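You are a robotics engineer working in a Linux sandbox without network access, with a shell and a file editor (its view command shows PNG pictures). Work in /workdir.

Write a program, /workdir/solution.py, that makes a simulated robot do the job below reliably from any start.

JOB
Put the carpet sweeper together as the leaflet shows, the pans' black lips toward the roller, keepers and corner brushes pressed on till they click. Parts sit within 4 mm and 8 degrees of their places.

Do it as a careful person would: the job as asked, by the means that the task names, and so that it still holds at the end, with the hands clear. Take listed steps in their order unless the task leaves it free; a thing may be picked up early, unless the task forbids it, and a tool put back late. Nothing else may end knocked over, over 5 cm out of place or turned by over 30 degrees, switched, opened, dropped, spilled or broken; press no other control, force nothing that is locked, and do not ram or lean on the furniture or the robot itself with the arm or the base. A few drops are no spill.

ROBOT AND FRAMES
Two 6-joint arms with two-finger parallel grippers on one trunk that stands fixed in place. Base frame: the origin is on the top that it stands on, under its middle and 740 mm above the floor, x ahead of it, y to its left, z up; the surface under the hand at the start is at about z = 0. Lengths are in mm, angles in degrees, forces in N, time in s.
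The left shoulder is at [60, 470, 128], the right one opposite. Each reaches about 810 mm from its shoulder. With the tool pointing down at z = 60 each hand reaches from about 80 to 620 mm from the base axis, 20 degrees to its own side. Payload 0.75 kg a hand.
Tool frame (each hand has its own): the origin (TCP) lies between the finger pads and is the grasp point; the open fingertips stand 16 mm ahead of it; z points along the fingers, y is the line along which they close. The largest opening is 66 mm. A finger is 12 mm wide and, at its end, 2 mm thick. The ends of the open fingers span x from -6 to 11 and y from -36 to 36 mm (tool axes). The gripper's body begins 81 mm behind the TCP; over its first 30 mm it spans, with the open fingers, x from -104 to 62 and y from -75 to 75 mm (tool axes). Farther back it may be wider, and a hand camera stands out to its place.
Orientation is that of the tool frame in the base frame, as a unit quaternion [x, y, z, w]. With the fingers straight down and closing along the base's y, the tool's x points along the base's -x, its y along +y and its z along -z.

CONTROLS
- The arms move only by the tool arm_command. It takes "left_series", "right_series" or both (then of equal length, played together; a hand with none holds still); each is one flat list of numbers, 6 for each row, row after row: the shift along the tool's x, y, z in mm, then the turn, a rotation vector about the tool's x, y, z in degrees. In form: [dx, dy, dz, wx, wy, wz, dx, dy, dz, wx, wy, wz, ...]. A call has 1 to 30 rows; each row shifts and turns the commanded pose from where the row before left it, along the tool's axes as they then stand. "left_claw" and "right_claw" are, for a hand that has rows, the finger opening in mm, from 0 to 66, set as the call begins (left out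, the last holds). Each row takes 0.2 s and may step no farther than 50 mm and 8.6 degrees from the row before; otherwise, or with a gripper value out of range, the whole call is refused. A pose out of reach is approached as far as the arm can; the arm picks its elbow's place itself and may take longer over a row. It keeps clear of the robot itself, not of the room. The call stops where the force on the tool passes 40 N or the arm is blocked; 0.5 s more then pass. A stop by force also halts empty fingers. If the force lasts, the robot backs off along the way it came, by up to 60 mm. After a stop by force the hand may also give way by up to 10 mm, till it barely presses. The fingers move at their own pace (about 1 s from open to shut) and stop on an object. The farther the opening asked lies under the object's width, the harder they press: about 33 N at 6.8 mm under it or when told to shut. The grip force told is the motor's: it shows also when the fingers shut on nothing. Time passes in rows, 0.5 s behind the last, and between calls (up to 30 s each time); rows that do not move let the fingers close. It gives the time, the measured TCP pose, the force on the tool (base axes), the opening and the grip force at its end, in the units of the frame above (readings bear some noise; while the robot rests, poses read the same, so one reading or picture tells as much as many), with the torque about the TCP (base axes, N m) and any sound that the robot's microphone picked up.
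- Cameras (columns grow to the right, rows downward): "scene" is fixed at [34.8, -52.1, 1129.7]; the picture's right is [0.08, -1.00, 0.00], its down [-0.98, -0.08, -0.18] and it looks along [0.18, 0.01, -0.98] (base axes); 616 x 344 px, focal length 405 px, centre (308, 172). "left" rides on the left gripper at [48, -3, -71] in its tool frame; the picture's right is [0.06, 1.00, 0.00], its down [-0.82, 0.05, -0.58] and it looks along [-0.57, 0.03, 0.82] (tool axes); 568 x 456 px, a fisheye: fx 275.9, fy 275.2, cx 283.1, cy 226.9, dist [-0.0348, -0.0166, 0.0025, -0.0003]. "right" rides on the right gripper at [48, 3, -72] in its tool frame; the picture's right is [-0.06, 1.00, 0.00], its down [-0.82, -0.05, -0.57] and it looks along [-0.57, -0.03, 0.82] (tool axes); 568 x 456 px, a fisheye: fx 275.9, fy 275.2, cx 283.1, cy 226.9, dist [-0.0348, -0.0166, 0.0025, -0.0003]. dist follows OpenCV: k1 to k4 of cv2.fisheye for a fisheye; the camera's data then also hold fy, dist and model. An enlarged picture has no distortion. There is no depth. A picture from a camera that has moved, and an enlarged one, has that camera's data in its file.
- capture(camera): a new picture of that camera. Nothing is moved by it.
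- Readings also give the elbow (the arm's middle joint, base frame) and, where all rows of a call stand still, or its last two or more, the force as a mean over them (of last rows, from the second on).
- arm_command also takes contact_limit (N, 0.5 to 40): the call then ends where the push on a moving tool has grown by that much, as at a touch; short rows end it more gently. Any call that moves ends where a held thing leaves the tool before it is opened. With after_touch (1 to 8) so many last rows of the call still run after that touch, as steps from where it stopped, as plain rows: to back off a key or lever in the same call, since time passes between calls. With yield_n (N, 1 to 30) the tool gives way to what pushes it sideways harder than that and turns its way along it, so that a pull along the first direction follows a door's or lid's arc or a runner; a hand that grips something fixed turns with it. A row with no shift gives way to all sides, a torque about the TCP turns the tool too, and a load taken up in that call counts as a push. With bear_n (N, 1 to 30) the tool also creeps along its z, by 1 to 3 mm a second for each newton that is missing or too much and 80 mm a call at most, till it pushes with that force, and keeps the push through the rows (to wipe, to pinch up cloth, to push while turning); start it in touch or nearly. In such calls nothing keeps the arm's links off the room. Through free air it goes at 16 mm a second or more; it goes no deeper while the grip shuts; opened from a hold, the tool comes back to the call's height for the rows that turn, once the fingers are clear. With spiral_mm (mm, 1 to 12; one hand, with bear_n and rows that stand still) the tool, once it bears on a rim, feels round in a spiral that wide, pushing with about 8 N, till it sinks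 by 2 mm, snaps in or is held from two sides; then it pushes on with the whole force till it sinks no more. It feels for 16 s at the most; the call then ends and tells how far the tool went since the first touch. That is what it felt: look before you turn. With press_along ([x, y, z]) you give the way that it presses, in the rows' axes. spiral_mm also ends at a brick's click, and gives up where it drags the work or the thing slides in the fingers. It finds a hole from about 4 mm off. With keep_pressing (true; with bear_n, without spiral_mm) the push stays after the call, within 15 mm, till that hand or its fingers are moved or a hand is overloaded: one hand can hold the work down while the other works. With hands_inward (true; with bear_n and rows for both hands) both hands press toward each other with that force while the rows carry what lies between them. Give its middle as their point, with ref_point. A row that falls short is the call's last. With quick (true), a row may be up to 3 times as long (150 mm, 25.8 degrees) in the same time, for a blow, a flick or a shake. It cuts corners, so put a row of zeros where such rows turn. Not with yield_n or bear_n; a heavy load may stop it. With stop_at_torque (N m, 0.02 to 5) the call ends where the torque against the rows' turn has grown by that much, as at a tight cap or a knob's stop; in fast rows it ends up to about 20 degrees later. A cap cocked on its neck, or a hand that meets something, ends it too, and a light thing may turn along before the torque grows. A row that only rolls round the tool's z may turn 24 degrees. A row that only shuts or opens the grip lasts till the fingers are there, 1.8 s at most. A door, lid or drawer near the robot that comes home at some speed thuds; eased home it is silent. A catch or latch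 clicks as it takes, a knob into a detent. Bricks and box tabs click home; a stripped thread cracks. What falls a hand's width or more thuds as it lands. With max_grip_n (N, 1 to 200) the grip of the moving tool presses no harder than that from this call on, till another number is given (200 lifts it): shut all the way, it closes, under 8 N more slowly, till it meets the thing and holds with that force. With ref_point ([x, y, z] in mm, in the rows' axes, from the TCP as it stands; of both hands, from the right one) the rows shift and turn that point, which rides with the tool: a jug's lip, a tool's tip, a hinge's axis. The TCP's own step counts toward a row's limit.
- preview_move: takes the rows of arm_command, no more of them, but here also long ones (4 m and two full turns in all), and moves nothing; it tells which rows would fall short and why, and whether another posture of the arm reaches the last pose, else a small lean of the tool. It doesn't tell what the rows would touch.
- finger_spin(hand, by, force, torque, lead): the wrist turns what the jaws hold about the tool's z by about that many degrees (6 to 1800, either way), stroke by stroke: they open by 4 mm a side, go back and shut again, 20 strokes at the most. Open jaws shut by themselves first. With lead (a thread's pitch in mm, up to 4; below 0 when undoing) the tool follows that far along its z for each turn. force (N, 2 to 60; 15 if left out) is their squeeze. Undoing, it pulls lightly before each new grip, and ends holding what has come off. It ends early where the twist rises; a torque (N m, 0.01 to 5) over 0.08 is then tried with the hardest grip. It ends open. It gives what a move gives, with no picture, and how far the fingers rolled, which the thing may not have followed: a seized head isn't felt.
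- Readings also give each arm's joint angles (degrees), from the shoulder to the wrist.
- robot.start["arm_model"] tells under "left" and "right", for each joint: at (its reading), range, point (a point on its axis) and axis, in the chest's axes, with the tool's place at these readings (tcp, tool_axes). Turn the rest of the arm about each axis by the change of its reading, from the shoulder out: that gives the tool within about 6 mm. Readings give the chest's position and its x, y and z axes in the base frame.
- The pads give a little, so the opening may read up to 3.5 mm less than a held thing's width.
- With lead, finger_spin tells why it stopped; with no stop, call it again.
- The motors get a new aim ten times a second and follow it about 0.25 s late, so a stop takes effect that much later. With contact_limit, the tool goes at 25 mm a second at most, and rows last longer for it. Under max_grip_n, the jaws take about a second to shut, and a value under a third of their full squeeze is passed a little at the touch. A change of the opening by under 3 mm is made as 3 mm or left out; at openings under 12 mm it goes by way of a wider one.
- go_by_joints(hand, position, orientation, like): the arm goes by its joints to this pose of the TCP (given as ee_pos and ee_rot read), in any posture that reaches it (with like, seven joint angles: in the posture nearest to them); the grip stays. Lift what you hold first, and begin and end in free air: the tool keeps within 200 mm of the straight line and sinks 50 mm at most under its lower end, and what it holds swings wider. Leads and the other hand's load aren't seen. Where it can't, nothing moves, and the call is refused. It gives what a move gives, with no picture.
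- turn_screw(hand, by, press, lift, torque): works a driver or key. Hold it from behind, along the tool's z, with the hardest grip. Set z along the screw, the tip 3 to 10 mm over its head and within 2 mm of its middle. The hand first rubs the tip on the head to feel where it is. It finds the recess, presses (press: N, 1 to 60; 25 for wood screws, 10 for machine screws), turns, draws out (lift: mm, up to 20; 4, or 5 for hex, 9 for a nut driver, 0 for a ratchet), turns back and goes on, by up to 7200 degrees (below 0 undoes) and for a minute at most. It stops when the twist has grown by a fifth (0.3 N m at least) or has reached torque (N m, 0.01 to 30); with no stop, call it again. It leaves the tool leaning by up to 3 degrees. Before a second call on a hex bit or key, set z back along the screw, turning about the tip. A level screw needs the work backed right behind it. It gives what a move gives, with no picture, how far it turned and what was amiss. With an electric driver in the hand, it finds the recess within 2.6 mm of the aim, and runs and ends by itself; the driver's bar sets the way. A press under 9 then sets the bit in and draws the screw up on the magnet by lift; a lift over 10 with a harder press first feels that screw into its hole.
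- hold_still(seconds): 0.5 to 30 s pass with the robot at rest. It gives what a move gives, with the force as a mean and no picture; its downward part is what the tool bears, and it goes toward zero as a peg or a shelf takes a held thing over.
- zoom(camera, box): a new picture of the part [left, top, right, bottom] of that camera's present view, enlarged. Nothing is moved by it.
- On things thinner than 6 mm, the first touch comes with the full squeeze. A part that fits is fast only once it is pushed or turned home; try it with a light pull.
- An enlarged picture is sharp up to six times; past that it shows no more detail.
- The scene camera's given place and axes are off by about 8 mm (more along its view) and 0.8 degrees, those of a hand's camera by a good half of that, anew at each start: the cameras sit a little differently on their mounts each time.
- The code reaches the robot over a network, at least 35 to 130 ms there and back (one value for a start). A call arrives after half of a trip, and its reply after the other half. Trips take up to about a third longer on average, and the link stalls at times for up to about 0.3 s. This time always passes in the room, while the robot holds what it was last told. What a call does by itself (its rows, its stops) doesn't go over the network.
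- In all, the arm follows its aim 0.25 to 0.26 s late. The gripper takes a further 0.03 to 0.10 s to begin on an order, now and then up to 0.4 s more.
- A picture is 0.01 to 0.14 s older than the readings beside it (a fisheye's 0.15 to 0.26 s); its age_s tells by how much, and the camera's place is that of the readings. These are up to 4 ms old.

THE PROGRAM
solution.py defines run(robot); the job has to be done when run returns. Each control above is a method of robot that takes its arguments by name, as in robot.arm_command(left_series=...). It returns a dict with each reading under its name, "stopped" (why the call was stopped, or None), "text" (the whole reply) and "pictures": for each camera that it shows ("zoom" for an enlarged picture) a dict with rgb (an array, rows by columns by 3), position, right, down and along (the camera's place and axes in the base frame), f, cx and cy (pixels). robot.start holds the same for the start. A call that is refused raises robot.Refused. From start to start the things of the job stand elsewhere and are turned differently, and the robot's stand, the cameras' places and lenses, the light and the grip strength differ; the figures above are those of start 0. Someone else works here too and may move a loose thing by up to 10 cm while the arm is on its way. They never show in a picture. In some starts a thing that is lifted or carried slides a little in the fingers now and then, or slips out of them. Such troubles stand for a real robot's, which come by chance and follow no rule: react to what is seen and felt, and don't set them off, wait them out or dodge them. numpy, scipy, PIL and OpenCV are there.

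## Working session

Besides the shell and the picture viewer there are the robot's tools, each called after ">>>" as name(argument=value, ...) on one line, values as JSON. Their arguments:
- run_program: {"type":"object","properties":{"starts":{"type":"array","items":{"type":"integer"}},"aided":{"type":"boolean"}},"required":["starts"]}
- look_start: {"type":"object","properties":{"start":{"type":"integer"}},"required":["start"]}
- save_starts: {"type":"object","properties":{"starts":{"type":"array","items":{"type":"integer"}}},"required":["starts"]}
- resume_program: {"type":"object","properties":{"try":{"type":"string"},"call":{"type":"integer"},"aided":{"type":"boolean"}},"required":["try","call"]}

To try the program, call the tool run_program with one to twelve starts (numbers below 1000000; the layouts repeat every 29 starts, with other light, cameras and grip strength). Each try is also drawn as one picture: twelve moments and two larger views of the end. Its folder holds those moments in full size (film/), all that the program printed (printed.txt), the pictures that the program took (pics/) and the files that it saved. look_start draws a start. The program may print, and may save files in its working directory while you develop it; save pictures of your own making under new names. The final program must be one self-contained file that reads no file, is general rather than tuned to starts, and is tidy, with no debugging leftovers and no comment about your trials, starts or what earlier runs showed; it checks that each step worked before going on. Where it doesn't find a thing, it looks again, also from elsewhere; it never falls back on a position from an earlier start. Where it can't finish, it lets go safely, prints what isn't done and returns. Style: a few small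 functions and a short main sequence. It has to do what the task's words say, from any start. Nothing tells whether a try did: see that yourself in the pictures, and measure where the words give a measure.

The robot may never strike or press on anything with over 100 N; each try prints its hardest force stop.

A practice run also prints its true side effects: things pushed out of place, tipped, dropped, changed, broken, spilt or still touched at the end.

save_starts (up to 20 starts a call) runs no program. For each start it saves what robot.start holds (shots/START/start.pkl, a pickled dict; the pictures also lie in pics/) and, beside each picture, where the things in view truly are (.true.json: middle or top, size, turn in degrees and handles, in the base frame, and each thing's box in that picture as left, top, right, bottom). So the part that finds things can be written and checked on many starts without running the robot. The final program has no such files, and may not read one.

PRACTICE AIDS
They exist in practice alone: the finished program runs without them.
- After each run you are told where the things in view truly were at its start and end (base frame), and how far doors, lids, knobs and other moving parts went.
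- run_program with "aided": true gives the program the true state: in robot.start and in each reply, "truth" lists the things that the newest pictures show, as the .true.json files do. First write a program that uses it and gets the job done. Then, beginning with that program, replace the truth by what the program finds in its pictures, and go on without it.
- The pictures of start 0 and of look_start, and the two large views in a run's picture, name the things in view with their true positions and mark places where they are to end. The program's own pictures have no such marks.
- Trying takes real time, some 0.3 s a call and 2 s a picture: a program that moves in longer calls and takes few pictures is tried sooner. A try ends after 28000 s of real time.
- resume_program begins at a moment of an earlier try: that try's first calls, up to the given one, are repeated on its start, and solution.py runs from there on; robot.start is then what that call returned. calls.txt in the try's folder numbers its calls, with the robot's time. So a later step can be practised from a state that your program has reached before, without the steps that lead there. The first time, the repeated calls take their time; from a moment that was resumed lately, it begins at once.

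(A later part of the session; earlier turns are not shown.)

```bash
cd /workdir/dev; cat p1*.py p2*.py p3*.py
```

```text
"""Puts the carpet sweeper together: roller, combs, pans, corner brushes, wheels and keepers, in that order.

Every thing is known as a few coloured convex solids, whose outlines are fitted to the hands' pictures. The housing,
seen from several sides, first tells how far the arms' readings are off. Each part is then found, taken by sight,
handed over by way of the table if need be, lowered into its seat and looked at there; corner brushes and keepers
are pressed till they click. A step that does not come off is tried anew. The main sequence is `run`, at the end.
"""
import collections
import contextlib
import copy
import dataclasses
import functools
import itertools
import operator

import cv2
import numpy as np
from scipy import ndimage
from scipy.optimize import least_squares
from scipy.spatial import ConvexHull
from scipy.spatial.transform import Rotation

RNG = np.random.default_rng(0)
UP = np.array([0.0, 0.0, 1.0])
score_of = operator.itemgetter(0)


# ---------------------------------------------------------------- poses (4 x 4; mm, degrees)

def frame(p=(0, 0, 0), R=None):
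    T = np.eye(4)
    T[:3, 3] = p
    if R is not None:
        T[:3, :3] = R
    return T


def turn(x=0.0, y=0.0, z=0.0):
    return frame(R=Rotation.from_rotvec([x, y, z], degrees=True).as_matrix())


def shift(x=0.0, y=0.0, z=0.0):
    return frame((x, y, z))


def about(point, change):
    """A change of pose, carried out about a point."""
    return shift(*point) @ change @ inv(shift(*point))


def step(v):
    """The pose change made of a shift and a rotation vector."""
    return shift(*v[:3]) @ turn(*v[3:])


def unstep(T):
    return np.r_[T[:3, 3], Rotation.from_matrix(T[:3, :3]).as_rotvec(degrees=True)]


def inv(T):
    return frame(-T[:3, :3].T @ T[:3, 3], T[:3, :3].T)


def apply(T, points):
    return np.asarray(points, float) @ T[:3, :3].T + T[:3, 3]


def norm(v):
    return np.linalg.norm(v, axis=-1)


def unit(v):
    return v / np.maximum(norm(v), 1e-9)[..., None]


def heading(v):
    return np.degrees(np.arctan2(v[1], v[0]))


def wrap(angle, period=360.0):
    return (angle + period / 2) % period - period / 2


# ---------------------------------------------------------------- shapes made of convex solids

def box(xs, ys, zs):
    return np.array(list(itertools.product(xs, ys, zs)), float)


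def rod(axis, profile, sides=24):
    """A solid of revolution; the profile lists (place along the axis, radius)."""
    angles = np.arange(sides) * 2 * np.pi / sides
    points = [(r * np.cos(a), r * np.sin(a), h) for h, r in profile for a in angles]
    return np.roll(points, axis + 1, axis=1)


def mirrored(*solids):
    """Each solid in all four quadrants (once where it is symmetric itself)."""
    found = {}
    for points, sx, sy in itertools.product(solids, (1, -1), (1, -1)):
        twin = points * [sx, sy, 1]
        found[frozenset(map(tuple, twin.round(3)))] = twin
    return list(found.values())


class Shape:
    """Solids by colour, with points along their edges to be matched in pictures.

    An edge point has its place p, its direction t and the normals a and b of the faces that meet there."""

    def __init__(self, spacing=3.0, marks=(), **solids):
        planes, edges, self.solids = [], [], []
        self.paints = np.array([colour for colour, group in solids.items() for _ in group])
        for colour, group in solids.items():
            for points in group:
                hull = ConvexHull(points)
                planes.append(np.unique(hull.equations.round(5), axis=0))
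                edges += [(*e, colour, False) for e in self.edges_of(hull, spacing)]
                self.solids.append(points)
        edges += [(p, np.cross(UP, dark), UP, unit(UP + 0.6 * dark), colour, True) for p, dark in marks]
        self.planes = np.vstack(planes)
        self.first = np.cumsum([0] + [len(p) for p in planes[:-1]])
        self.edges = p, _, a, b, _, marked = list(map(np.array, zip(*edges)))
        inward_a, inward_b = unit(a * (a * b).sum(1)[:, None] - b), unit(b * (a * b).sum(1)[:, None] - a)
        self.keep(marked | ~self.contains(p + 0.1 * a + 0.3 * inward_a) & ~self.contains(p + 0.1 * b + 0.3 * inward_b))

    def keep(self, which):
        self.edges = self.p, self.t, self.a, self.b, self.colour, self.marked = [v[which] for v in self.edges]
        self.sharp = (self.a * self.b).sum(1) < 0.9

    @staticmethod
    def edges_of(hull, spacing):
        for i, j in zip(np.repeat(np.arange(len(hull.simplices)), 3), hull.neighbors.ravel()):
            a, b = hull.equations[i, :3], hull.equations[j, :3]
            if i < j and a @ b < 0.9999:
                p, q = hull.points[np.intersect1d(hull.simplices[i], hull.simplices[j])]
                n = max(1, int(norm(q - p) / spacing))
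                for f in (np.arange(n) + 0.5) / n:
                    yield p + f * (q - p), unit(q - p), a, b

    def distance(self, points):
        """Roughly how far points lie outside the shape (below 0 inside)."""
        height = points @ self.planes[:, :3].T + self.planes[:, 3]
        return np.maximum.reduceat(height, self.first, axis=1).min(1)

    def contains(self, points):
        return self.distance(points) < 0

    def crossings(self, points, eye, margin=0.0):
        """For each point and solid: at what share of the way to the eye the line leaves it (0 if it misses it)."""
        h0 = (points + 0.6 * unit(eye - points)) @ self.planes[:, :3].T + self.planes[:, 3] - margin
        h1 = self.planes[:, :3] @ eye + self.planes[:, 3] - margin
        slope = h1 - h0
        slope[np.abs(slope) < 1e-9] = 1e-9
        cross = -h0 / slope
        enter = np.maximum.reduceat(np.where(slope < 0, cross, 0), self.first, axis=1)
        leave = np.minimum.reduceat(np.where(slope > 0, cross, 1), self.first, axis=1).clip(0, 1)
        return leave * (enter < leave)

    def hides(self, points, eye, margin=0.0, colours=None):
        """Whether the shape (or what it has of each point's colour) stands between the eye and the points."""
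        crossed = self.crossings(points, eye, margin) > 0
        return (crossed if colours is None else crossed & (colours[:, None] == self.paints)).any(1)

    def shows(self, colour, points, eye, covered=0.0):
        """Whether the eye sees this colour of the shape before the points, given what share of the way is covered."""
        crossings = self.crossings(points, eye)
        return (crossings.max(1) > covered) & (self.paints[crossings.argmax(1)] == colour)


# ---------------------------------------------------------------- the things (z up; origin: see each)

def tooth(x0, x1, ys, z0, bevel0=1.4, bevel1=1.4):
    """A piece of the housing's wall between two slots with bevelled mouths."""
    return np.vstack([box((x0, x1), ys, (z0, 41.4)), box((x0 + bevel0, x1 - bevel1), ys, (44,))])


def make_housing():
    """Origin on the table under its middle; x along the rails, y along the roller."""
    rail, wall = (84, 96), (126, 130)
    return Shape(4.0, red=mirrored(
        box((-110, 110), (-130, 130), (0, 4)), box((105.5, 110), (-126, 126), (4, 43.6)),
        box((-110, 110), wall, (4, 33)), tooth(-48.4, 48.4, wall, 33), tooth(55.6, 110, wall, 33, bevel1=0),
        box((-105.5, 105.5), rail, (4, 25.6)), box((-27, 27), rail, (25.6, 34.8)), box((33, 105.5), rail, (25.6, 33)),
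        tooth(3.6, 27, rail, 34.8), tooth(33, 48.4, rail, 33), tooth(55.6, 76.8, rail, 33),
        tooth(83.4, 105.5, rail, 33, bevel1=0),
        box((76.8, 83.4), (84, 86.6), (33, 42.2)), box((76.8, 83.4), (93.5, 96), (33, 42.2)),
        box((82.5, 105.5), (96, 126), (4, 37.1)), rod(2, [(37.1, 3.5), (45.9, 3.5), (47.3, 2.3)], 8) + [92.5, 111, 0]),
        rubber=mirrored(box((110, 114), (-120, 120), (8, 20))))


HOUSING = make_housing()

# The leaflet leans back from its lower edge; the hands keep off it by a margin.
LEAFLET = Shape(8.0, white=[apply(turn(y=30), box((0, 3), (-210, 210), (8, 308)))])
LEAFLET_ZONE = [apply(turn(y=30), box((-14, 3), (-220, 220), (h, h + 12))) for h in range(0, 320, 12)]

# The robot's mast and the feet of its arms.
MAST, FOOT = [(54, 60), (30, 900)], [(112, 90), (102, 135), (55, 190)]  # radii and heights
FIXTURES = [rod(2, [(0, radius), (height, radius)]) + [x, y, 0]
            for x, y, sizes in ((0, 0, MAST), (60, 470, FOOT), (60, -470, FOOT)) for radius, height in sizes]

# In the tool's axes, with the gripper shut: the end of one finger, all of it, and the body with its camera.
FINGER_END = np.vstack([box((-1.7, 8.6), (0.1, 0.2), (16,)), box((-13.9, 16), (3.2, 15), (-20,))])
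FINGER_ROOT = box((-26, 33), (4, 29), (-55,))
FINGER = Shape(6.0, dark=[np.vstack([FINGER_END, FINGER_ROOT]),
                          np.vstack([FINGER_ROOT, box((-22, 33), (4, 60), (-76,))])])
BODY = Shape(30.0, dark=[box((-22, 27), (-80, 80), (-107, -76)), box((38, 66), (-14, 14), (-100, -71)),
                         box((-120, -60), (-30, 30), (-150, -100)), rod(2, [(-200, 35), (-107, 35)], 6)])
FINGERTIPS = np.array([3.5, 0, 16])
MIRROR = np.diag([1.0, -1.0, 1.0, 1.0])
OPEN = 66.0
STANDOFF = shift(15, 0, -100)  # from a grip back to where the hand looks at the part first


@functools.cache
def hand_points(opening, withdrawn=False):
    """Points all over the hand; if asked, also those of its body at the stand-off."""
    finger = np.vstack([FINGER.p, FINGER_END]) + [0, opening / 2, 0]
    body = np.vstack([BODY.p, *BODY.solids])
    return np.vstack([finger, finger * [1, -1, 1], body, apply(STANDOFF, body)[:len(body) * withdrawn]])


Grip = collections.namedtuple("Grip", "tool width cost roll", defaults=(0, 0))
GAP = 6.0  # room between an open finger and the part
SPARE = 8.0  # the cost of a grip that serves only to get a part out of a bad place


def grips(base, width, leans, sink=0.0, slides=(0,), rolls=(0,), cost=0.0):
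    """Ways to hold a part with the fingertips at the origin of a pose, closing along its y and coming down its z.

    The hand may face either way, slide towards its camera, lean about the line of its jaws (then it stays higher
    by up to `sink`) and be rolled, so that the part has to turn as the fingers close."""
    return [Grip(base @ turn(z=yaw) @ turn(y=180) @ shift(slide, 0, -sink * abs(np.sin(np.radians(lean))))
                 @ turn(y=lean) @ turn(x=roll) @ shift(*-FINGERTIPS), width, cost, roll)
            for yaw in (0, 180) for slide in slides for lean in leans for roll in rolls]


def spare_grips(shape, line, width, places, depth=2):
    """Grips that close along the y of a pose at these places, from wherever round that line the hand is clear."""
    def clear(tool, opening):
        points = apply(inv(tool), shape.p)
        folded = np.c_[points[:, 0], np.abs(points[:, 1]) - opening / 2, points[:, 2]]
        return not (FINGER.contains(folded).any() or BODY.contains(points).any()
                    or shape.contains(apply(tool, hand_points(opening))).any())

    tools = [shift(*place) @ line @ turn(y=lean) @ turn(z=yaw) @ shift(*depth * UP - FINGERTIPS)
             for place in places for lean in np.arange(0, 360, 22.5) for yaw in (0, 180)]
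    return [Grip(tool, width, SPARE) for tool in tools if clear(tool, width + 2) and clear(tool, width + 2 * GAP)]


@dataclasses.dataclass(eq=False)
class Kind:
    """A kind of part. Its origin is its middle, its long side lies along y, and z is up when it is fitted."""
    name: str
    shape: Shape
    colour: str  # the colour of the patch that it makes from above
    level: float  # the height of that patch
    long: bool
    seats: list  # where it belongs, in the housing's axes
    depth: float  # how far above its seat it first meets the housing
    grips: list
    pinches: list  # where else it can be held, as told to spare_grips
    rests: list  # how it may stand or lie when it is looked for
    layings: list = None  # how it may be put down, if otherwise
    tipped: list = ()  # from lying on its side to poses out of which it falls there
    round_about: int = None  # the axis about which it is round
    reversible: bool = True  # whether a half turn about z leaves it the same
    stud: tuple = None  # where to press on it to make it click

    def __post_init__(self):
        def on_table(poses):
            return [shift(z=-apply(pose, np.vstack(self.shape.solids))[:, 2].min()) @ pose for pose in poses]

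        self.rests, self.layings = on_table(self.rests), on_table(self.layings or self.rests)
        self.turns = np.array([turn(z=a) for a in (0, 180)[:1 + self.reversible]])
        self.free = np.ones(3)
        if self.round_about:
            self.free[self.round_about] = 0.02
            spins = [turn(*a * np.eye(3)[self.round_about]) for a in range(0, 360, 15)]
            self.turns = np.array([a @ b for a in self.turns for b in spins])

    def rise(self, pose):
        """The height of the part's middle line at its higher end."""
        return pose[2, 3] + 86 * self.long * abs(pose[2, 1])

    def spread(self, pose, moves, turns):
        """How far a pose may be off, put from the axes in which the pose is given into the part's own."""
        share = pose[:3, :3] ** 2
        return np.r_[moves @ share, turns @ share * self.free]


ACROSS, ALONG, THROUGH, LEANS = turn(z=90), np.eye(4), turn(x=90), range(-50, 51, 10)
UPRIGHT, ON_SIDES, CORNERS = [np.eye(4)], [turn(y=90)], list(itertools.product((1, -1), (-1, 1)))
# The rings of tufts on a corner brush: points on their rims, each with the way to the dark gap beside it.
TUFTS = [(11.5 * UP + (2.68 * ring + 0.72 * way) * out, way * out) for ring, way in (
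    (1, 1), (2, -1), (2, 1), (3, -1), (3, 1), (4, -1)) for out in rod(2, [(0, 1)], 7 * ring)]

ROLLER = Kind(
    "roller", Shape(steel=[rod(1, [(-82, 9.5), (82, 9.5)]), rod(1, [(-95, 3), (95, 3)], 12)],
                    bristles=[rod(1, [(-77.5, 20.7), (77.5, 20.7)])]),
    "bristles", 32, True, [shift(z=37.8)], 9.2, grips(shift(z=-9) @ ACROSS, 42, LEANS, 5, slides=(28,)),
    [(ACROSS, 42, [(0, 0, 0), (0, 55, 0)], 8)], UPRIGHT, round_about=1)
COMB = Kind(
    "comb", Shape(yellow=[box((-2.5, 2.5), (-95, 95), (-7.7, 9.2)), box((-2.5, 2.5), (-15, 15), (9.2, 24.5)),
                          box((-1.75, 1.75), (-80, 80), (-24.5, -7.7))]),
    "yellow", 35, True, [shift(x, 0, 35.2) for x in (30, -30)], 16.5,
    grips(shift(z=12.5) @ ACROSS, 5, LEANS, 5)
    + grips(shift(z=12.5), 30, (-52, -45, 45, 52), 5, slides=(-2, 2), cost=4),
    [(ACROSS, 5, [(0, 0, 16), (0, 40, 2), (0, 80, 2), (0, 0, -15), (0, 50, -15)]), (ALONG, 30, [(0, 0, 16)]),
     (THROUGH, 33.7, [(0, 45, -7.6)], 1.5), (THROUGH, 17, [(0, 88, 0.7)], 1.5)],
    UPRIGHT + ON_SIDES, ON_SIDES, [about((2.5, 0, 24.5), turn(y=50)), about((1.75, 0, -24.5), turn(y=-50))])
PAN = Kind(
    "pan", Shape(white=[box((-31, 31), (-82.5, 82.5), (8.5, 11.5)), box((-3.8, 3.8), (-24.5, 24.5), (11.5, 26)),
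                        box((28, 31), (-82.5, 82.5), (-26, 8.5)), box((-31, 28), (79, 82.5), (-25, 8.5)),
                        box((-31, 28), (-82.5, -79), (-25, 8.5))],
< truncated lines 317-318 >
...[turn(z=a) @ shift(73, 0, 30) for a in (0, 180)], 40, grips(shift(z=15) @ ACROSS, 7.6, LEANS, 5),
    [(ACROSS, 7.6, [(0, 0, 19)]), (ALONG, 49, [(0, 0, 18)]), (ALONG, 3.5, box((-17, 12), (-80.7, 80.7), (-12,))),
     (ACROSS, 3, box((29.5,), (-45, 0, 45), (-14,))), (THROUGH, 3, box((-18,), (-45, 0, 45), (10,)))],
    UPRIGHT, UPRIGHT + ON_SIDES + [turn(y=-90)], reversible=False)
BRUSH = Kind(
    "corner brush", Shape(1.5, TUFTS, olive=[rod(2, [(-11.5, 11), (2.5, 11)]), rod(2, [(2.5, 10), (11.5, 11.2)])]),
    "olive", 18, False, [shift(92.5 * x, 111 * y, 49.2) for x, y in CORNERS], 11,
    grips(shift(z=-0.5), 22, (*LEANS, -90, 90), 5) + grips(turn(y=180), 22, (-45, 0, 45), 5, cost=3),
    [(turn(x=a), 22 + 9 * abs(np.sin(np.radians(2 * a))), [(0, 0, 0)], 0) for a in range(0, 180, 15)],
    UPRIGHT + [turn(x=90)], [turn(x=a) for a in (0, 90, 180)], round_about=2, reversible=False, stud=(0, 0, 11.5))
WHEEL = Kind(
    "wheel", Shape(2.0, dark=[rod(1, [(-7, 23.5), (-5.5, 25), (5.5, 25), (7, 23.5)])],
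                   white=[rod(1, [(-7.5, 17), (7.5, 17)]), rod(1, [(-13.5, 5), (-11.5, 7), (11.5, 7), (13.5, 5)], 12)],
                   steel=[rod(1, [(-21, 3), (21, 3)], 12)]),
    "dark", 36, False, [shift(52 * x, 111 * y, 36) for x, y in CORNERS], 15,
    grips(shift(z=13), 14, (0,)) + grips(shift(z=-4) @ ACROSS, 50, LEANS, 5, cost=3),
    [(ACROSS, 50, [(0, 0, 0)], 3)], UPRIGHT + [turn(x=56)], round_about=1)
KEEPER = Kind(
    "keeper", Shape(blue=[box((-6, 6), (-88, 88), (-2.1, 2.8)), box((-5.75, 5.75), (-16, 16), (2.8, 11.5))]
                    + mirrored(rod(2, [(-11.5, 2), (-2.1, 2.7)], 16) + [0, 80, 0])),
    "blue", 14, True, [shift(0, y, 47.3) @ turn(z=90) for y in (90, -90)], 9.4,
    grips(shift(z=4) @ ACROSS, 11.5, LEANS, 5) + grips(shift(z=4.5), 32, (-90, -45, 45, 90), 5, cost=6)
    + grips(shift(-3, 0, 0.3) @ turn(y=90) @ ACROSS, 5, (0,), slides=(30,), rolls=(-18, 0, 18), cost=3)
    + grips(shift(z=4.5) @ turn(y=180) @ ACROSS, 12, (-15, 0, 15), 5),
    [(ACROSS, 12, [(0, 0, 5), (0, 30, 0), (0, 60, 0)]), (ALONG, 32, [(0, 0, 7)]),
     (THROUGH, 5, [(0, 30, 0.3), (0, 60, 0.3)])],
    UPRIGHT + ON_SIDES, tipped=[about((6, 0, 11.5), turn(y=50))], stud=(0, 0, 11.5))
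KINDS = [ROLLER, COMB, PAN, BRUSH, WHEEL, KEEPER]  # in the leaflet's order


# ---------------------------------------------------------------- pictures

WOOD = np.array([0.14, -0.23])  # log red / green and log blue / green of the table top


def ramp(x, low, high):
    return np.clip((x - low) / (high - low), 0, 1)


class Picture:
    """Maps of how much each pixel has of a colour; the table's wood tells the colour cast."""

    def __init__(self, rgb):
        self.tone, self.cast = cv2.GaussianBlur(rgb.astype(np.float32), (0, 0), 0.8) + 25, np.zeros(2)
        a, b, light = self.hues()
        wood = (light > 4.6) & (self.tone.max(2) < 275) & (a > 0) & (a < 0.3) & (b < -0.12) & (b > -0.45)
        self.wood_share = wood.mean()
        if wood.any():
            self.cast = np.array([np.median(a[wood]), np.median(b[wood])]) - WOOD

    def hues(self):
        """The logarithms of red by green and blue by green, rid of the colour cast, and of green."""
        red, green, blue = cv2.split(np.log(self.tone - 21))
        return red - green - float(self.cast[0]), blue - green - float(self.cast[1]), green

    @functools.lru_cache(24)
    def colour(self, name, blur=0):
        return cv2.GaussianBlur(self.colour(name), (0, 0), blur) if blur else self.colour_map(name)

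    def colour_map(self, name):
        a, b, light = self.hues()
        if name == "red":
            return ramp(a + 0.6 * b, 0.08, 0.3)
        if name == "yellow":
            return ramp(-b - 0.8 * a, 0.2, 0.4) * ramp(light, 4.0, 4.5) * ramp(a, -0.15, -0.05)
        if name == "blue":
            return ramp(b - a, 0.3, 0.6)
        if name == "olive":
            return ramp(-b - 1.5 * a, 0.08, 0.19) * ramp(-b, 0, 0.1)
        if name == "green":
            return ramp(-a, 0.15, 0.35) * ramp(a - b, -0.6, -0.45)
        if name == "white":
            return ramp(light, 4.6, 5.5) * ramp(np.hypot(a, b), 0.2, 0.1)
        if name == "wood":
            return ramp(np.hypot(a - WOOD[0], b - WOOD[1]), 0.16, 0.08) * ramp(light, 4.2, 4.6)
        if name == "bristles":
            return cv2.morphologyEx(self.colour("dark"), cv2.MORPH_CLOSE, np.ones((7, 7)))
        return ramp(light, 5.0, 3.9) * ramp(a, 0.5, 0.25)


class View(Picture):
    """A picture with its camera; `hidden` lists what is known to stand in the way."""

    def __init__(self, picture):
        super().__init__(picture["rgb"])
        self.size, self.hidden = np.array(self.tone.shape[1::-1]), []
        self.f = np.array([picture["f"], picture.get("fy", picture["f"])])
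        self.centre = np.array([picture["cx"], picture["cy"]]) - 0.5
        self.dist = picture.get("dist")
        u, _, v = np.linalg.svd(np.array([picture["right"], picture["down"], picture["along"]]).T)
        self.pose = frame(picture["position"], u @ v)

    def moved(self, change):
        view = copy.copy(self)
        view.pose, view.hidden = change @ self.pose, [(shape, change @ at, margin) for shape, at, margin in self.hidden]
        return view

    def project(self, points):
        """Pixels of points given in the camera's own axes."""
        if self.dist is None:
            return points[:, :2] / np.maximum(points[:, 2:], 1) * self.f + self.centre
        r = np.maximum(norm(points[:, :2]), 1e-9)
        angle = np.arctan2(r, points[:, 2])
        bent = np.minimum(angle, 1.4)
        radius = angle * np.polyval([*self.dist[::-1], 1], bent ** 2)
        return points[:, :2] * (radius / r)[:, None] * self.f + self.centre

    def pixels(self, points):
        return self.project(apply(inv(self.pose), points))

    def rays(self, pixels):
        """Directions in the base frame in which pixels look."""
        xy = (np.asarray(pixels, float) - self.centre) / self.f
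        if self.dist is None:
            return unit(np.c_[xy, np.ones(len(xy))]) @ self.pose[:3, :3].T
        angle = radius = norm(xy)
        for _ in range(6):
            angle = radius / np.polyval([*self.dist[::-1], 1], np.minimum(angle, 1.4) ** 2)
        return np.c_[unit(xy) * np.sin(angle)[:, None], np.cos(angle)] @ self.pose[:3, :3].T

    def on_level(self, pixels, z):
        rays, eye = self.rays(pixels), self.pose[:3, 3]
        return eye + rays * ((z - eye[2]) / np.minimum(rays[:, 2], -1e-3))[:, None]

    def shows(self, pixels, border=4):
        inside = ((pixels > border) & (pixels < self.size - 1 - border)).all(1)
        return inside if self.dist is None else inside & (norm(pixels - self.centre) < 280 - border)


def sample(image, pixels):
    pixels = pixels.astype(np.float32)
    return cv2.remap(image, pixels[..., 0], pixels[..., 1], cv2.INTER_LINEAR, borderMode=cv2.BORDER_REPLICATE)


# ---------------------------------------------------------------- fitting a shape to pictures

class Edges:
    """Those edge points of a shape at a pose that a view shows, and how they move with the pose."""

    def __init__(self, shape, pose, view, others):
        self.view = view
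        eye = apply(inv(pose), view.pose[:3, 3])
        sight = unit(eye - shape.p)
        face_a, face_b = (sight * shape.a).sum(1), (sight * shape.b).sum(1)
        keep = np.where(shape.sharp, np.maximum(face_a, face_b) > 0.08, face_a * face_b < 0)
        keep &= view.shows(view.pixels(apply(pose, shape.p))) & ~(shape.marked & (norm(eye) > 235))
        i = np.flatnonzero(keep)
        i = i[::len(i) // 900 + 1]
        i = i[~shape.hides(shape.p[i], eye)]
        for other, at, margin in others + view.hidden:
            i = i[~other.hides(apply(inv(at) @ pose, shape.p[i]), apply(inv(at), view.pose[:3, 3]), margin)]
        self.points, self.colour = shape.p[i], shape.colour[i]
        self.crease = np.minimum(face_a[i], face_b[i]) > 0.08
        up = pose[2, :3]
        a_leads = np.where(self.crease, (shape.a[i] - shape.b[i]) @ up > 0, face_a[i] > face_b[i])[:, None]
        main, second = np.where(a_leads, shape.a[i], shape.b[i]), np.where(a_leads, shape.b[i], shape.a[i])
        self.lit = self.crease & ((main - second) @ up > 0.45) | shape.marked[i]
        outward = unit(np.cross(shape.t[i], sight[i]))
        along_main = main * (main * second).sum(1)[:, None] - second
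        outward *= -np.sign((outward * along_main).sum(1))[:, None]
        self.outline = ~shape.hides(self.points + 1.5 * outward - 400 * sight[i], eye, colours=self.colour)
        self.fuzz = np.where(self.colour == "bristles", 4, 1)
        self.trust = min(1, 100 / max(len(i), 1)) / self.fuzz ** 2
        self.move(pose)
        along = unit(view.pixels(apply(pose, self.points + 0.1 * shape.t[i])) - self.px)
        self.normal = along[:, ::-1] * [1, -1]
        out = view.pixels(apply(pose, self.points + 0.1 * outward)) - self.px
        self.normal *= np.sign((self.normal * out).sum(1))[:, None]

    def move(self, pose):
        to_camera = inv(self.view.pose) @ pose
        self.px = self.view.project(apply(to_camera, self.points))
        moved = [self.view.project(apply(to_camera @ nudge, self.points)) for nudge in NUDGES]
        self.flow = (np.stack(moved, -1) - self.px[..., None]) / 0.01

    def across(self):
        return np.einsum("nk,nkj->nj", self.normal, self.flow)

    def outline_score(self, changes, blur):
        """For each change of pose, how well the shape's colours end along its outline."""
        total = np.zeros(len(changes))
        chosen = np.flatnonzero(self.outline)
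        chosen = chosen[::len(chosen) // 150 + 1]
        for name in set(self.colour[chosen]) - {"rubber", "steel"}:
            i = chosen[self.colour[chosen] == name]
            px = self.px[i] + np.einsum("nkj,mj->mnk", self.flow[i], changes, optimize=True)
            gap, image = self.normal[i] * blur, self.view.colour(name, blur)
            total += (sample(image, px - gap) - sample(image, px + gap)).sum(1)
        return total / max(len(chosen), 1)

    def find_steps(self, reach):
        """Along each normal: where the picture changes as that edge would make it, and how clearly."""
        self.offsets = np.arange(-reach - 2, reach + 2.1, 0.5)
        line = self.px[:, None] + self.normal[:, None] * self.offsets[:, None]
        side = self.normal[:, None, ::-1] * [1.5, -1.5]
        tone = sum(sample(self.view.tone, line + k * side) for k in (-1, 0, 1)) / 3
        change = np.gradient(tone, axis=1) * 2
        rise, steep = norm(change), norm(change / tone)
        member = np.ones_like(steep)
        for name in set(self.colour) - {"rubber", "steel"}:
            member[self.colour == name] = sample(self.view.colour(name), line[self.colour == name])
        inner, outer = np.roll(member, 3, 1), np.roll(member, -3, 1)
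        weight = steep / (steep + 0.06) * ramp(steep, 0.015, 0.035) * (0.3 + 0.7 * ramp(inner, 0, 0.6))
        weight *= np.where(self.outline[:, None] & (inner < outer - 0.05), 0.2, 1)
        weight *= np.where(self.lit[:, None] & (change.sum(2) > 0), 0.3, 1)
        before, after = np.roll(rise, 1, 1), np.roll(rise, -1, 1)
        self.weight = weight * (rise >= before) * (rise > after) * (np.abs(self.offsets) <= reach)
        self.place = self.offsets + 0.25 * (before - after) / np.minimum(before - 2 * rise + after, -1e-6)

    def step_score(self, changes, blur):
        near = np.exp(-0.5 * ((self.offsets[:, None] - self.offsets) / blur) ** 2).astype(np.float32)
        i = np.arange(len(self.px))[::len(self.px) // 300 + 1]
        table = (self.weight[i, None, :] * near).max(2) / self.fuzz[i, None] ** 2
        index = np.rint((changes @ self.across()[i].T - self.offsets[0]) * 2).astype(int)
        return table[np.arange(len(i)), index.clip(0, len(self.offsets) - 1)].mean(1)

    def nearest_steps(self, change, width):
        miss = (self.place - (self.across() @ change)[:, None]) / self.fuzz[:, None]
        weight = self.weight * np.exp(-0.5 * (miss / width) ** 2)
        rows, best = np.arange(len(miss)), weight.argmax(1)
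        return self.place[rows, best], weight[rows, best]


BIAS = 0.5
NUDGES = [step(0.01 * v) for v in np.eye(6)]


def search(score, edge_sets, mean, spread, prior, blurs):
    """Narrows a cloud of pose changes down on the best score; the picture is blurred to match the cloud."""
    across = np.vstack([e.across() for e in edge_sets])
    cov = np.diag(spread ** 2)
    for _ in range(8):
        cloud = RNG.multivariate_normal(mean, cov, 500, method="eigh")
        width = np.sqrt(np.median(np.einsum("ni,ij,nj->n", across, cov, across)))
        blur = min(blurs, key=lambda b: abs(np.log(2.5 * b / max(width, 0.1))))
        value = sum(score(e, cloud, blur) for e in edge_sets) - 0.004 * (((cloud - prior[0]) / prior[1]) ** 2).sum(1)
        best = cloud[np.argsort(-value)[:40]]
        mean, cov = best.mean(0), 0.85 * np.cov(best.T) + 0.15 * cov
    return mean


def fit(shape, guess, spread, views, others=(), rough=True):
    """The pose near the guess at which the shape matches the views, and the share of its edges that are found.

    The spread tells how far the guess may be off, along and about the shape's axes."""
    spread, others, pose = np.asarray(spread, float), list(others), guess

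    def look():
        return [e for e in (Edges(shape, pose, view, others) for view in views) if len(e.px) >= 8]

    for scale in (1.0, 0.4) if rough else ():
        sets = [e for e in look() if e.outline.sum() >= 8]
        if sets:
            prior = unstep(inv(pose) @ guess), spread
            pose = pose @ step(search(Edges.outline_score, sets, np.zeros(6), scale * spread, prior, (1.5, 3, 6, 12)))
    for reach in (7, 3):
        sets = look()
        if not sets:
            return guess, 0.0
        for e in sets:
            e.find_steps(reach)
        back, change = unstep(inv(pose) @ guess), np.zeros(6)
        across = np.vstack([e.across() for e in sets])
        if reach > 3:
            cloud = np.minimum(spread, 2.5 / np.sqrt((across ** 2).mean(0) + 1e-9))
            change = search(Edges.step_score, sets, change, cloud, (back, spread), (0.7, 1.2, 2))
        # Glare and blur make a thing look fatter or thinner; that is solved for as well, lest it pass for distance.
        across = np.c_[across, np.concatenate([e.outline * e.fuzz for e in sets])]
        trust, firmness = np.concatenate([e.trust for e in sets]), np.r_[spread, BIAS] ** -2
        for width in (1.5, 1.2, 1.0, 0.8, 0.8):
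            place, weight = map(np.concatenate, zip(*[e.nearest_steps(change, width) for e in sets]))
            weighted = across.T * weight * trust
            pull = weighted @ place + np.r_[back, 0] * firmness
            change = np.linalg.solve(weighted @ across + np.diag(firmness), pull)[:6]
        pose = pose @ step(change)
    return pose, float((weight > 0.15).sum() / max(len(weight), 20))
```

```bash
cd /workdir/dev; cat p4*.py p5*.py p6*.py
```

```text
# ---------------------------------------------------------------- the arms' geometry

SIDE = {"left": 1, "right": -1}
UPPER, FORE, HAND = np.array([59.5, 0, 300.0]), 300.0, 199.7
LIMITS = np.array([[-170, -100, 22, -170, 12, -170], [170, 68, 174, 170, 122, 170]])
STIFFNESS = np.array([4.8, 4.8, 4.0, 1.2, 1.2, 1.2])  # N m per degree that a joint is held back


def shoulder(side):
    return np.array([60.0, 470.0 * SIDE[side], 128.0])


def links(side, q):
    """The frames behind each of the six joints; the last one is the tool's."""
    T, frames = frame(shoulder(side)), []
    for move in (turn(z=q[0]), turn(y=q[1]), frame(UPPER) @ turn(y=q[2]), shift(z=FORE) @ turn(z=q[3]),
                 turn(y=q[4]), turn(z=q[5]) @ shift(z=HAND)):
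        T = T @ move
        frames.append(T)
    return frames


def forward(side, q):
    return links(side, q)[-1]


def wrist_from_shoulder(side, tools):
    return tools[..., :3, 3] - HAND * tools[..., :3, 2] - shoulder(side)


def joints_for(side, tools):
    """The joint angles (elbow up) for tool poses; the arm is stretched if a pose lies too far out."""
    x, y, z = np.moveaxis(wrist_from_shoulder(side, tools), -1, 0)
    out, upper, crank = np.hypot(x, y), norm(UPPER), np.arctan2(UPPER[0], UPPER[2])
    bend = np.arccos(np.clip((out ** 2 + z ** 2 - upper ** 2 - FORE ** 2) / (2 * upper * FORE), -1, 1))
    slope = np.arctan2(out, z) - np.arctan2(FORE * np.sin(bend), upper + FORE * np.cos(bend)) + bend
    swing = np.arctan2(y, x)
    along = np.stack([np.cos(swing) * np.sin(slope), np.sin(swing) * np.sin(slope), np.cos(slope)], -1)
    across = np.stack([-np.sin(swing), np.cos(swing), 0 * swing], -1)
    R = np.stack([np.cross(across, along), across, along], -2) @ tools[..., :3, :3]
    return np.degrees(np.stack([swing, slope - bend - crank, bend + crank, np.arctan2(R[..., 1, 2], R[..., 0, 2]),
                                np.arccos(R[..., 2, 2].clip(-1, 1)), np.arctan2(R[..., 2, 1], -R[..., 2, 0])], -1))


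def overhang(side, q):
    """How far the elbow stands out beside or behind the shoulder, where a wall may be; 1 is as far as it may."""
    elbow = UPPER[0] * np.cos(np.radians(q[..., 1])) + UPPER[2] * np.sin(np.radians(q[..., 1]))
    return np.maximum(elbow * np.sin(np.radians(q[..., 0])) * SIDE[side] / 45, -elbow / 100) * (elbow < 0)


def strain(side, tools):
    """How ill an arm is suited to work at tool poses: 0 is easy, 100 and more is out of the question."""
    q = joints_for(side, tools)
    reach = norm(wrist_from_shoulder(side, tools) + 40 * UP)
    room, out = np.minimum(q - LIMITS[0], LIMITS[1] - q).min(-1), overhang(side, q)
    return 3 * ramp(reach, 520, 590) ** 2 + ramp(room, 20, 5) + out + 100 * ((reach > 590) | (room < 5) | (out > 0.9))


def within_reach(side, tool, reach=580):
    """The pose, moved towards the shoulder or away from it as far as the arm needs it."""
    while norm(wrist := wrist_from_shoulder(side, tool)) > reach:
        tool = shift(*-3 * unit(wrist[:2])) @ tool
    while overhang(side, joints_for(side, tool)) > 1:
        tool = shift(*3 * unit(wrist[:2])) @ tool
    return tool


def downward(p, yaw=0.0, pitch=0.0, roll=0.0):
    """A tool pose with the fingers down; at yaw 0 the camera is on the robot's side of them."""
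    return frame(p) @ turn(z=yaw) @ turn(y=180) @ turn(y=pitch) @ turn(x=roll)


def facing(side, target, depth, lean=0.0, sway=0.0, spin=0.0):
    """A tool pose from which the hand's camera sees a point."""
    pose = frame(target) @ turn(z=heading(target - shoulder(side))) @ turn(y=180 - lean) @ turn(x=sway) @ turn(z=spin)
    return within_reach(side, pose @ shift(-15, 0, -depth), 560)


# ---------------------------------------------------------------- moving an arm

class Setback(Exception):
    """A step did not come off; the reason is the message."""


class GiveUp(Exception):
    """The job cannot be finished; the reason is the message."""


def offset(tool, goal, point):
    """How far a point of the hand has to go to a goal, and its turn about the vertical as the way of a part's end."""
    return np.r_[apply(goal, point) - apply(tool, point), 1.6 * unstep(goal @ inv(tool))[5]]


class Arm:
    """One arm, spoken to in true poses: it makes up for the joints' offsets and friction."""

    def __init__(self, robot, side):
        self.robot, self.side, self.reading = robot, side, robot.start
        self.offsets, self.mount = np.zeros(6), np.zeros(6)
        first = View(robot.start["pictures"][side])
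        self.camera, self.cast, self.wood_share = inv(self.read_pose()) @ first.pose, first.cast, first.wood_share
        self.command, self.tied = self.read_pose(), False
        self.learnt, self.heard, self.asked = np.zeros((3, 6)), "", OPEN
        self.load, self.held = None, None  # the part in the fingers, and its pose in the tool's axes

    def note(self, reply):
        self.reading = reply
        self.heard += reply.get("heard") or ""
        if DEBUG and reply.get("heard"): print('  HEARD', reply["heard"])

    def read_pose(self):
        rotation = Rotation.from_quat(self.reading[self.side + "_ee_rot"]).as_matrix()
        return frame(self.reading[self.side + "_ee_pos"], rotation)

    def joints(self):
        return joints_for(self.side, self.read_pose()) + self.offsets

    def tool(self):
        return forward(self.side, self.joints())

    def opening(self):
        return self.reading[self.side + "_opening"]

    def holds(self):
        return self.asked == 0 and self.opening() > 1.5

    def eye(self, read_joints):
        return forward(self.side, read_joints + self.offsets) @ step(self.mount) @ self.camera

    def look(self):
        view = View(self.robot.capture(camera=self.side)["pictures"][self.side])
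        if view.wood_share > self.wood_share:
            self.cast, self.wood_share = view.cast, view.wood_share
        view.cast = self.cast
        view.read_joints, view.opening = joints_for(self.side, self.read_pose()), self.opening()
        return self.place_view(view)

    def place_view(self, view):
        view.pose, view.tool = self.eye(view.read_joints), forward(self.side, view.read_joints + self.offsets)
        view.hidden = [(FINGER, view.tool @ side @ shift(y=view.opening / 2), 1.0) for side in (np.eye(4), MIRROR)]
        return view

    def aim(self, q, way):
        """The command that brings the joints to q, each going its way (1, -1, or 0 to stay stuck)."""
        out = norm(forward(self.side, q)[:2, 3] - shoulder(self.side)[:2])
        sag = np.array([0, -0.0024 * out, -0.5, 0, 0, 0])
        friction = np.array([0.22, 0.1 + 0.0013 * out, 0.6, 0.22, 0.25, 0.3])
        learnt = np.where(way == 0, self.learnt[1:].mean(0), self.learnt[way, range(6)])
        return forward(self.side, q - self.offsets + sag + friction * way + learnt)

    def tie(self):
        """Makes the command known, after a start or a stop; where that is refused, it is done after the next move."""
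        self.command, self.tied = self.read_pose(), False
        with contextlib.suppress(self.robot.Refused):
            self.note(self.robot.go_by_joints(hand=self.side, position=self.command[:3, 3].tolist(),
                                              orientation=self.reading[self.side + "_ee_rot"]))
            self.tied = True

    def send(self, poses, opening=None, **options):
        rows = []
        for pose in poses:
            change = unstep(inv(self.command) @ pose)
            pieces = int(max(norm(change[:3]) / 48, norm(change[3:]) / 8.3)) + 1
            for left in range(pieces, 0, -1):
                rows.append(unstep(inv(self.command) @ pose) / left)
                self.command = self.command @ step(rows[-1])
        if opening is not None:
            options[self.side + "_claw"] = self.asked = float(opening)
        for i in range(0, len(rows), 30):
            series = {self.side + "_series": np.ravel(rows[i:i + 30]).tolist()}
            self.note(self.robot.arm_command(**series, **options))
            if reason := self.reading["stopped"] or "out of reach" in self.reading["text"] and "out of reach":
                self.tie()
                raise Setback(reason)
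        if not self.tied:
            self.tie()

    def follow(self, path, learn=True, rest=False, **options):
        """Moves through a list of joint angles."""
        ways = np.diff([self.joints(), *path], axis=0)
        ways = (np.sign(ways) * (np.abs(ways) > 0.02)).astype(int)
        poses = [self.aim(q, way) for q, way in zip(path, ways)]
        self.send(poses + poses[-1:] * (1 + rest) + [self.aim(path[-1], 0 * ways[-1])] * rest, **options)
        if learn:
            self.learnt[ways[-1], range(6)] += 0.25 * np.clip(path[-1] - self.joints(), -0.5, 0.5)

    def route(self, start, goal, pace=35.0):
        """Joint angles from pose to pose: straight if they are near, else swinging round the shoulder."""
        a, b = joints_for(self.side, start), joints_for(self.side, goal)
        length = norm(goal[:3, 3] - start[:3, 3])
        count = int(max(length / pace, np.abs(b - a).max() / 7)) + 1
        path = []
        for f in np.arange(1, count + 1) / count:
            pose = forward(self.side, a + f * (b - a))
            first = 0 if length < 150 else 2
            pose[first:3, 3] = (start + f * (goal - start))[first:3, 3]
            path.append(joints_for(self.side, within_reach(self.side, pose, 598)).clip(*LIMITS))
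        return path

    def move(self, *goals, pace=35.0, **options):
        poses = [self.tool(), *goals]
        self.follow([q for a, b in zip(poses, poses[1:]) for q in self.route(a, b, pace)], **options)

    def effects(self, point):
        """How a point of the hand shifts, and the hand turns about the vertical, per degree of each joint."""
        q, tool = self.joints(), self.tool()
        return np.array([offset(tool, forward(self.side, q + 0.1 * joint), point) / 0.1 for joint in np.eye(6)])

    def nudge(self, error, point, joints):
        """The change of these joints that takes up an error; without the shoulder, the height is left as it is."""
        rows = [0, 1, 2, 3] if 1 in joints else [0, 1, 3]
        effect, change = self.effects(point)[joints][:, rows], np.zeros(6)
        change[joints] = np.linalg.solve(effect @ effect.T + 0.05 * np.eye(len(joints)), effect @ error[rows])
        change[joints] *= np.abs(change[joints]) * norm(effect) > 0.3
        return change

    def settle(self, goal, point, tolerance=0.5):
        """Brings a point of the hand to where the goal has it, in small steps of the wrist, which sticks least.

        Tells whether it is about there."""
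        for _ in range(8):
            error = offset(self.tool(), goal, point)
            level = abs(error[2]) < 2 * tolerance
            if level and max(norm(error[:2]), abs(error[3])) < tolerance:
                break
            if norm(error) > 4.5:
                self.move(goal, rest=True)
            else:
                self.follow([self.joints() + self.nudge(error, point, [1, 3, 4, 5][int(level):])], rest=True)
        return norm(offset(self.tool(), goal, point)) < 5.5

    def lower(self, drop, point):
        """Goes straight down, or till the hand or its load meets something.

        The shoulder alone leads at first, as joints that break loose one after the other would swerve."""
        q, first = self.joints(), self.nudge(np.array([0, 0, -min(drop, 8), 0]), point, [1, 3, 4, 5])
        rest = self.route(forward(self.side, q + first), shift(z=-drop) @ self.tool(), 4) if drop > 8 else []
        with contextlib.suppress(Setback):
            self.follow([q + first * f for f in (0.3, 0.65, 1)] + rest, learn=False, contact_limit=10)

    def press(self, force):
        """Pushes straight down with the fingertips, and eases off again."""
        q, lean = self.joints(), -force * np.degrees(self.effects(FINGERTIPS)[:, 2]) / 1000 / STIFFNESS
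        for shares in ((0.4, 0.8, 1, 1, 1), (0.5, 0.15)):
            self.send([self.aim(q + share * lean, np.zeros(6, int)) for share in shares])
            if DEBUG: print('  push', force, offset(forward(self.side, q), self.tool(), FINGERTIPS).round(1), self.reading[self.side + '_force'])

    def set_fingers(self, opening):
        self.send([self.command], opening)


# ---------------------------------------------------------------- calibration

def outlines(view, mask, z, least=12):
    """For each patch of a mask, its outline as it would lie on a level."""
    contours, _ = cv2.findContours(mask.astype(np.uint8), cv2.RETR_EXTERNAL, cv2.CHAIN_APPROX_NONE)
    return [view.on_level(c[:, 0], z) for c in contours if cv2.contourArea(c) >= least]


def rectangle(points):
    """Middle, heading and length of the long side of the smallest rectangle round points."""
    middle, (a, b), angle = cv2.minAreaRect(points[:, :2].astype(np.float32))
    return np.array(middle), angle + 90 * (b > a), max(a, b)


def find_housing(view):
    """The housing's pose in a view that shows a good part of it, or None."""
    best, best_share = None, 0.4
    for points in outlines(view, view.colour("red") > 0.5, 30, 300):
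        middle, angle, length = rectangle(points)
        if 150 < length < 420 and 100 < middle[0] < 560 and abs(middle[1]) < 350:
            for quarter in (0, 90):
                guess = shift(*middle) @ turn(z=wrap(angle + quarter, 180))
                pose, share = fit(HOUSING, guess, [25, 25, 12, 1.5, 1.5, 5], [view])
                if share > best_share:
                    best, best_share = shift(*pose[:2, 3]) @ turn(z=heading(pose[:2, 0])), share
    return best


def fit_mount(arm, views):
    """Where the camera sits on the hand, from the open fingers' ends in its pictures."""
    end = FINGER_END + [0, OPEN / 2, 0]
    ends = Shape(1.0, dark=[end, end * [1, -1, 1]])
    ends.keep(ends.p[:, 2] > -19)
    for view in views:
        view.pose, view.hidden = arm.camera, []
    pose, share = max((fit(ends, np.eye(4), [5, 5, 5, 0.5, 0.5, 0.5], views) for _ in range(3)), key=lambda f: f[1])
    arm.mount = unstep(inv(pose))
    return pose, share


def solve_offsets(sightings, fingers, housing):
    """Sets the arms' offsets so that all sightings of the housing agree; gives its pose and their misses."""
    arms = list(fingers)

    def use(x):
        for arm, part in zip(arms, x[3:].reshape(-1, 12)):
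            arm.offsets, arm.mount = part[:6], part[6:]
        return shift(*x[:2]) @ turn(z=x[2])

    def misses(x):
        back = inv(use(x))
        return np.array([unstep(back @ arm.eye(q) @ seen) * [1, 1, 1, 3, 3, 3] for arm, q, seen in sightings])

    def cost(x):
        return np.concatenate([misses(x).ravel() / 0.5] + [
            np.r_[arm.offsets / 3, arm.mount / [6, 6, 6, 0.6, 0.6, 0.6],
                  unstep(step(arm.mount) @ fingers[arm]) / [0.3, 0.2, 0.4, 0.7, 0.7, 0.4]] for arm in arms])

    start = np.concatenate([housing[:2, 3], [heading(housing[:2, 0])]] + [np.r_[a.offsets, a.mount] for a in arms])
    x = least_squares(cost, start, loss="soft_l1", f_scale=2, x_scale="jac", max_nfev=25).x
    return use(x), norm(misses(x))


SIGHTS = [(15, 0, 0, 200), (30, 15, -45, 140), (5, -15, -95, 130), (0, 0, -40, 110), (5, 15, 20, 140),
          (30, 0, 80, 130), (20, -20, 30, 190)]  # lean, sway, spin and depth of the looks at the housing


def sight_housing(arm, housing):
    """Looks at the housing from several sides; gives the sightings and where the fingers show."""
    sightings, views, sign = [], [], SIDE[arm.side]
    for lean, sway, spin, depth in SIGHTS:
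        arm.move(facing(arm.side, apply(housing, [0, 0, 30]), depth, lean, sign * sway, sign * spin))
        views.append(arm.look())
        pose, share = fit(HOUSING, housing, [20, 20, 12, 3, 3, 4], views[-1:])
        if share > 0.5:
            sightings.append((arm, views[-1].read_joints, inv(views[-1].pose) @ pose))
            housing = shift(*pose[:2, 3]) @ turn(z=heading(pose[:2, 0]))
    return sightings, fit_mount(arm, views[::2])[0]
```

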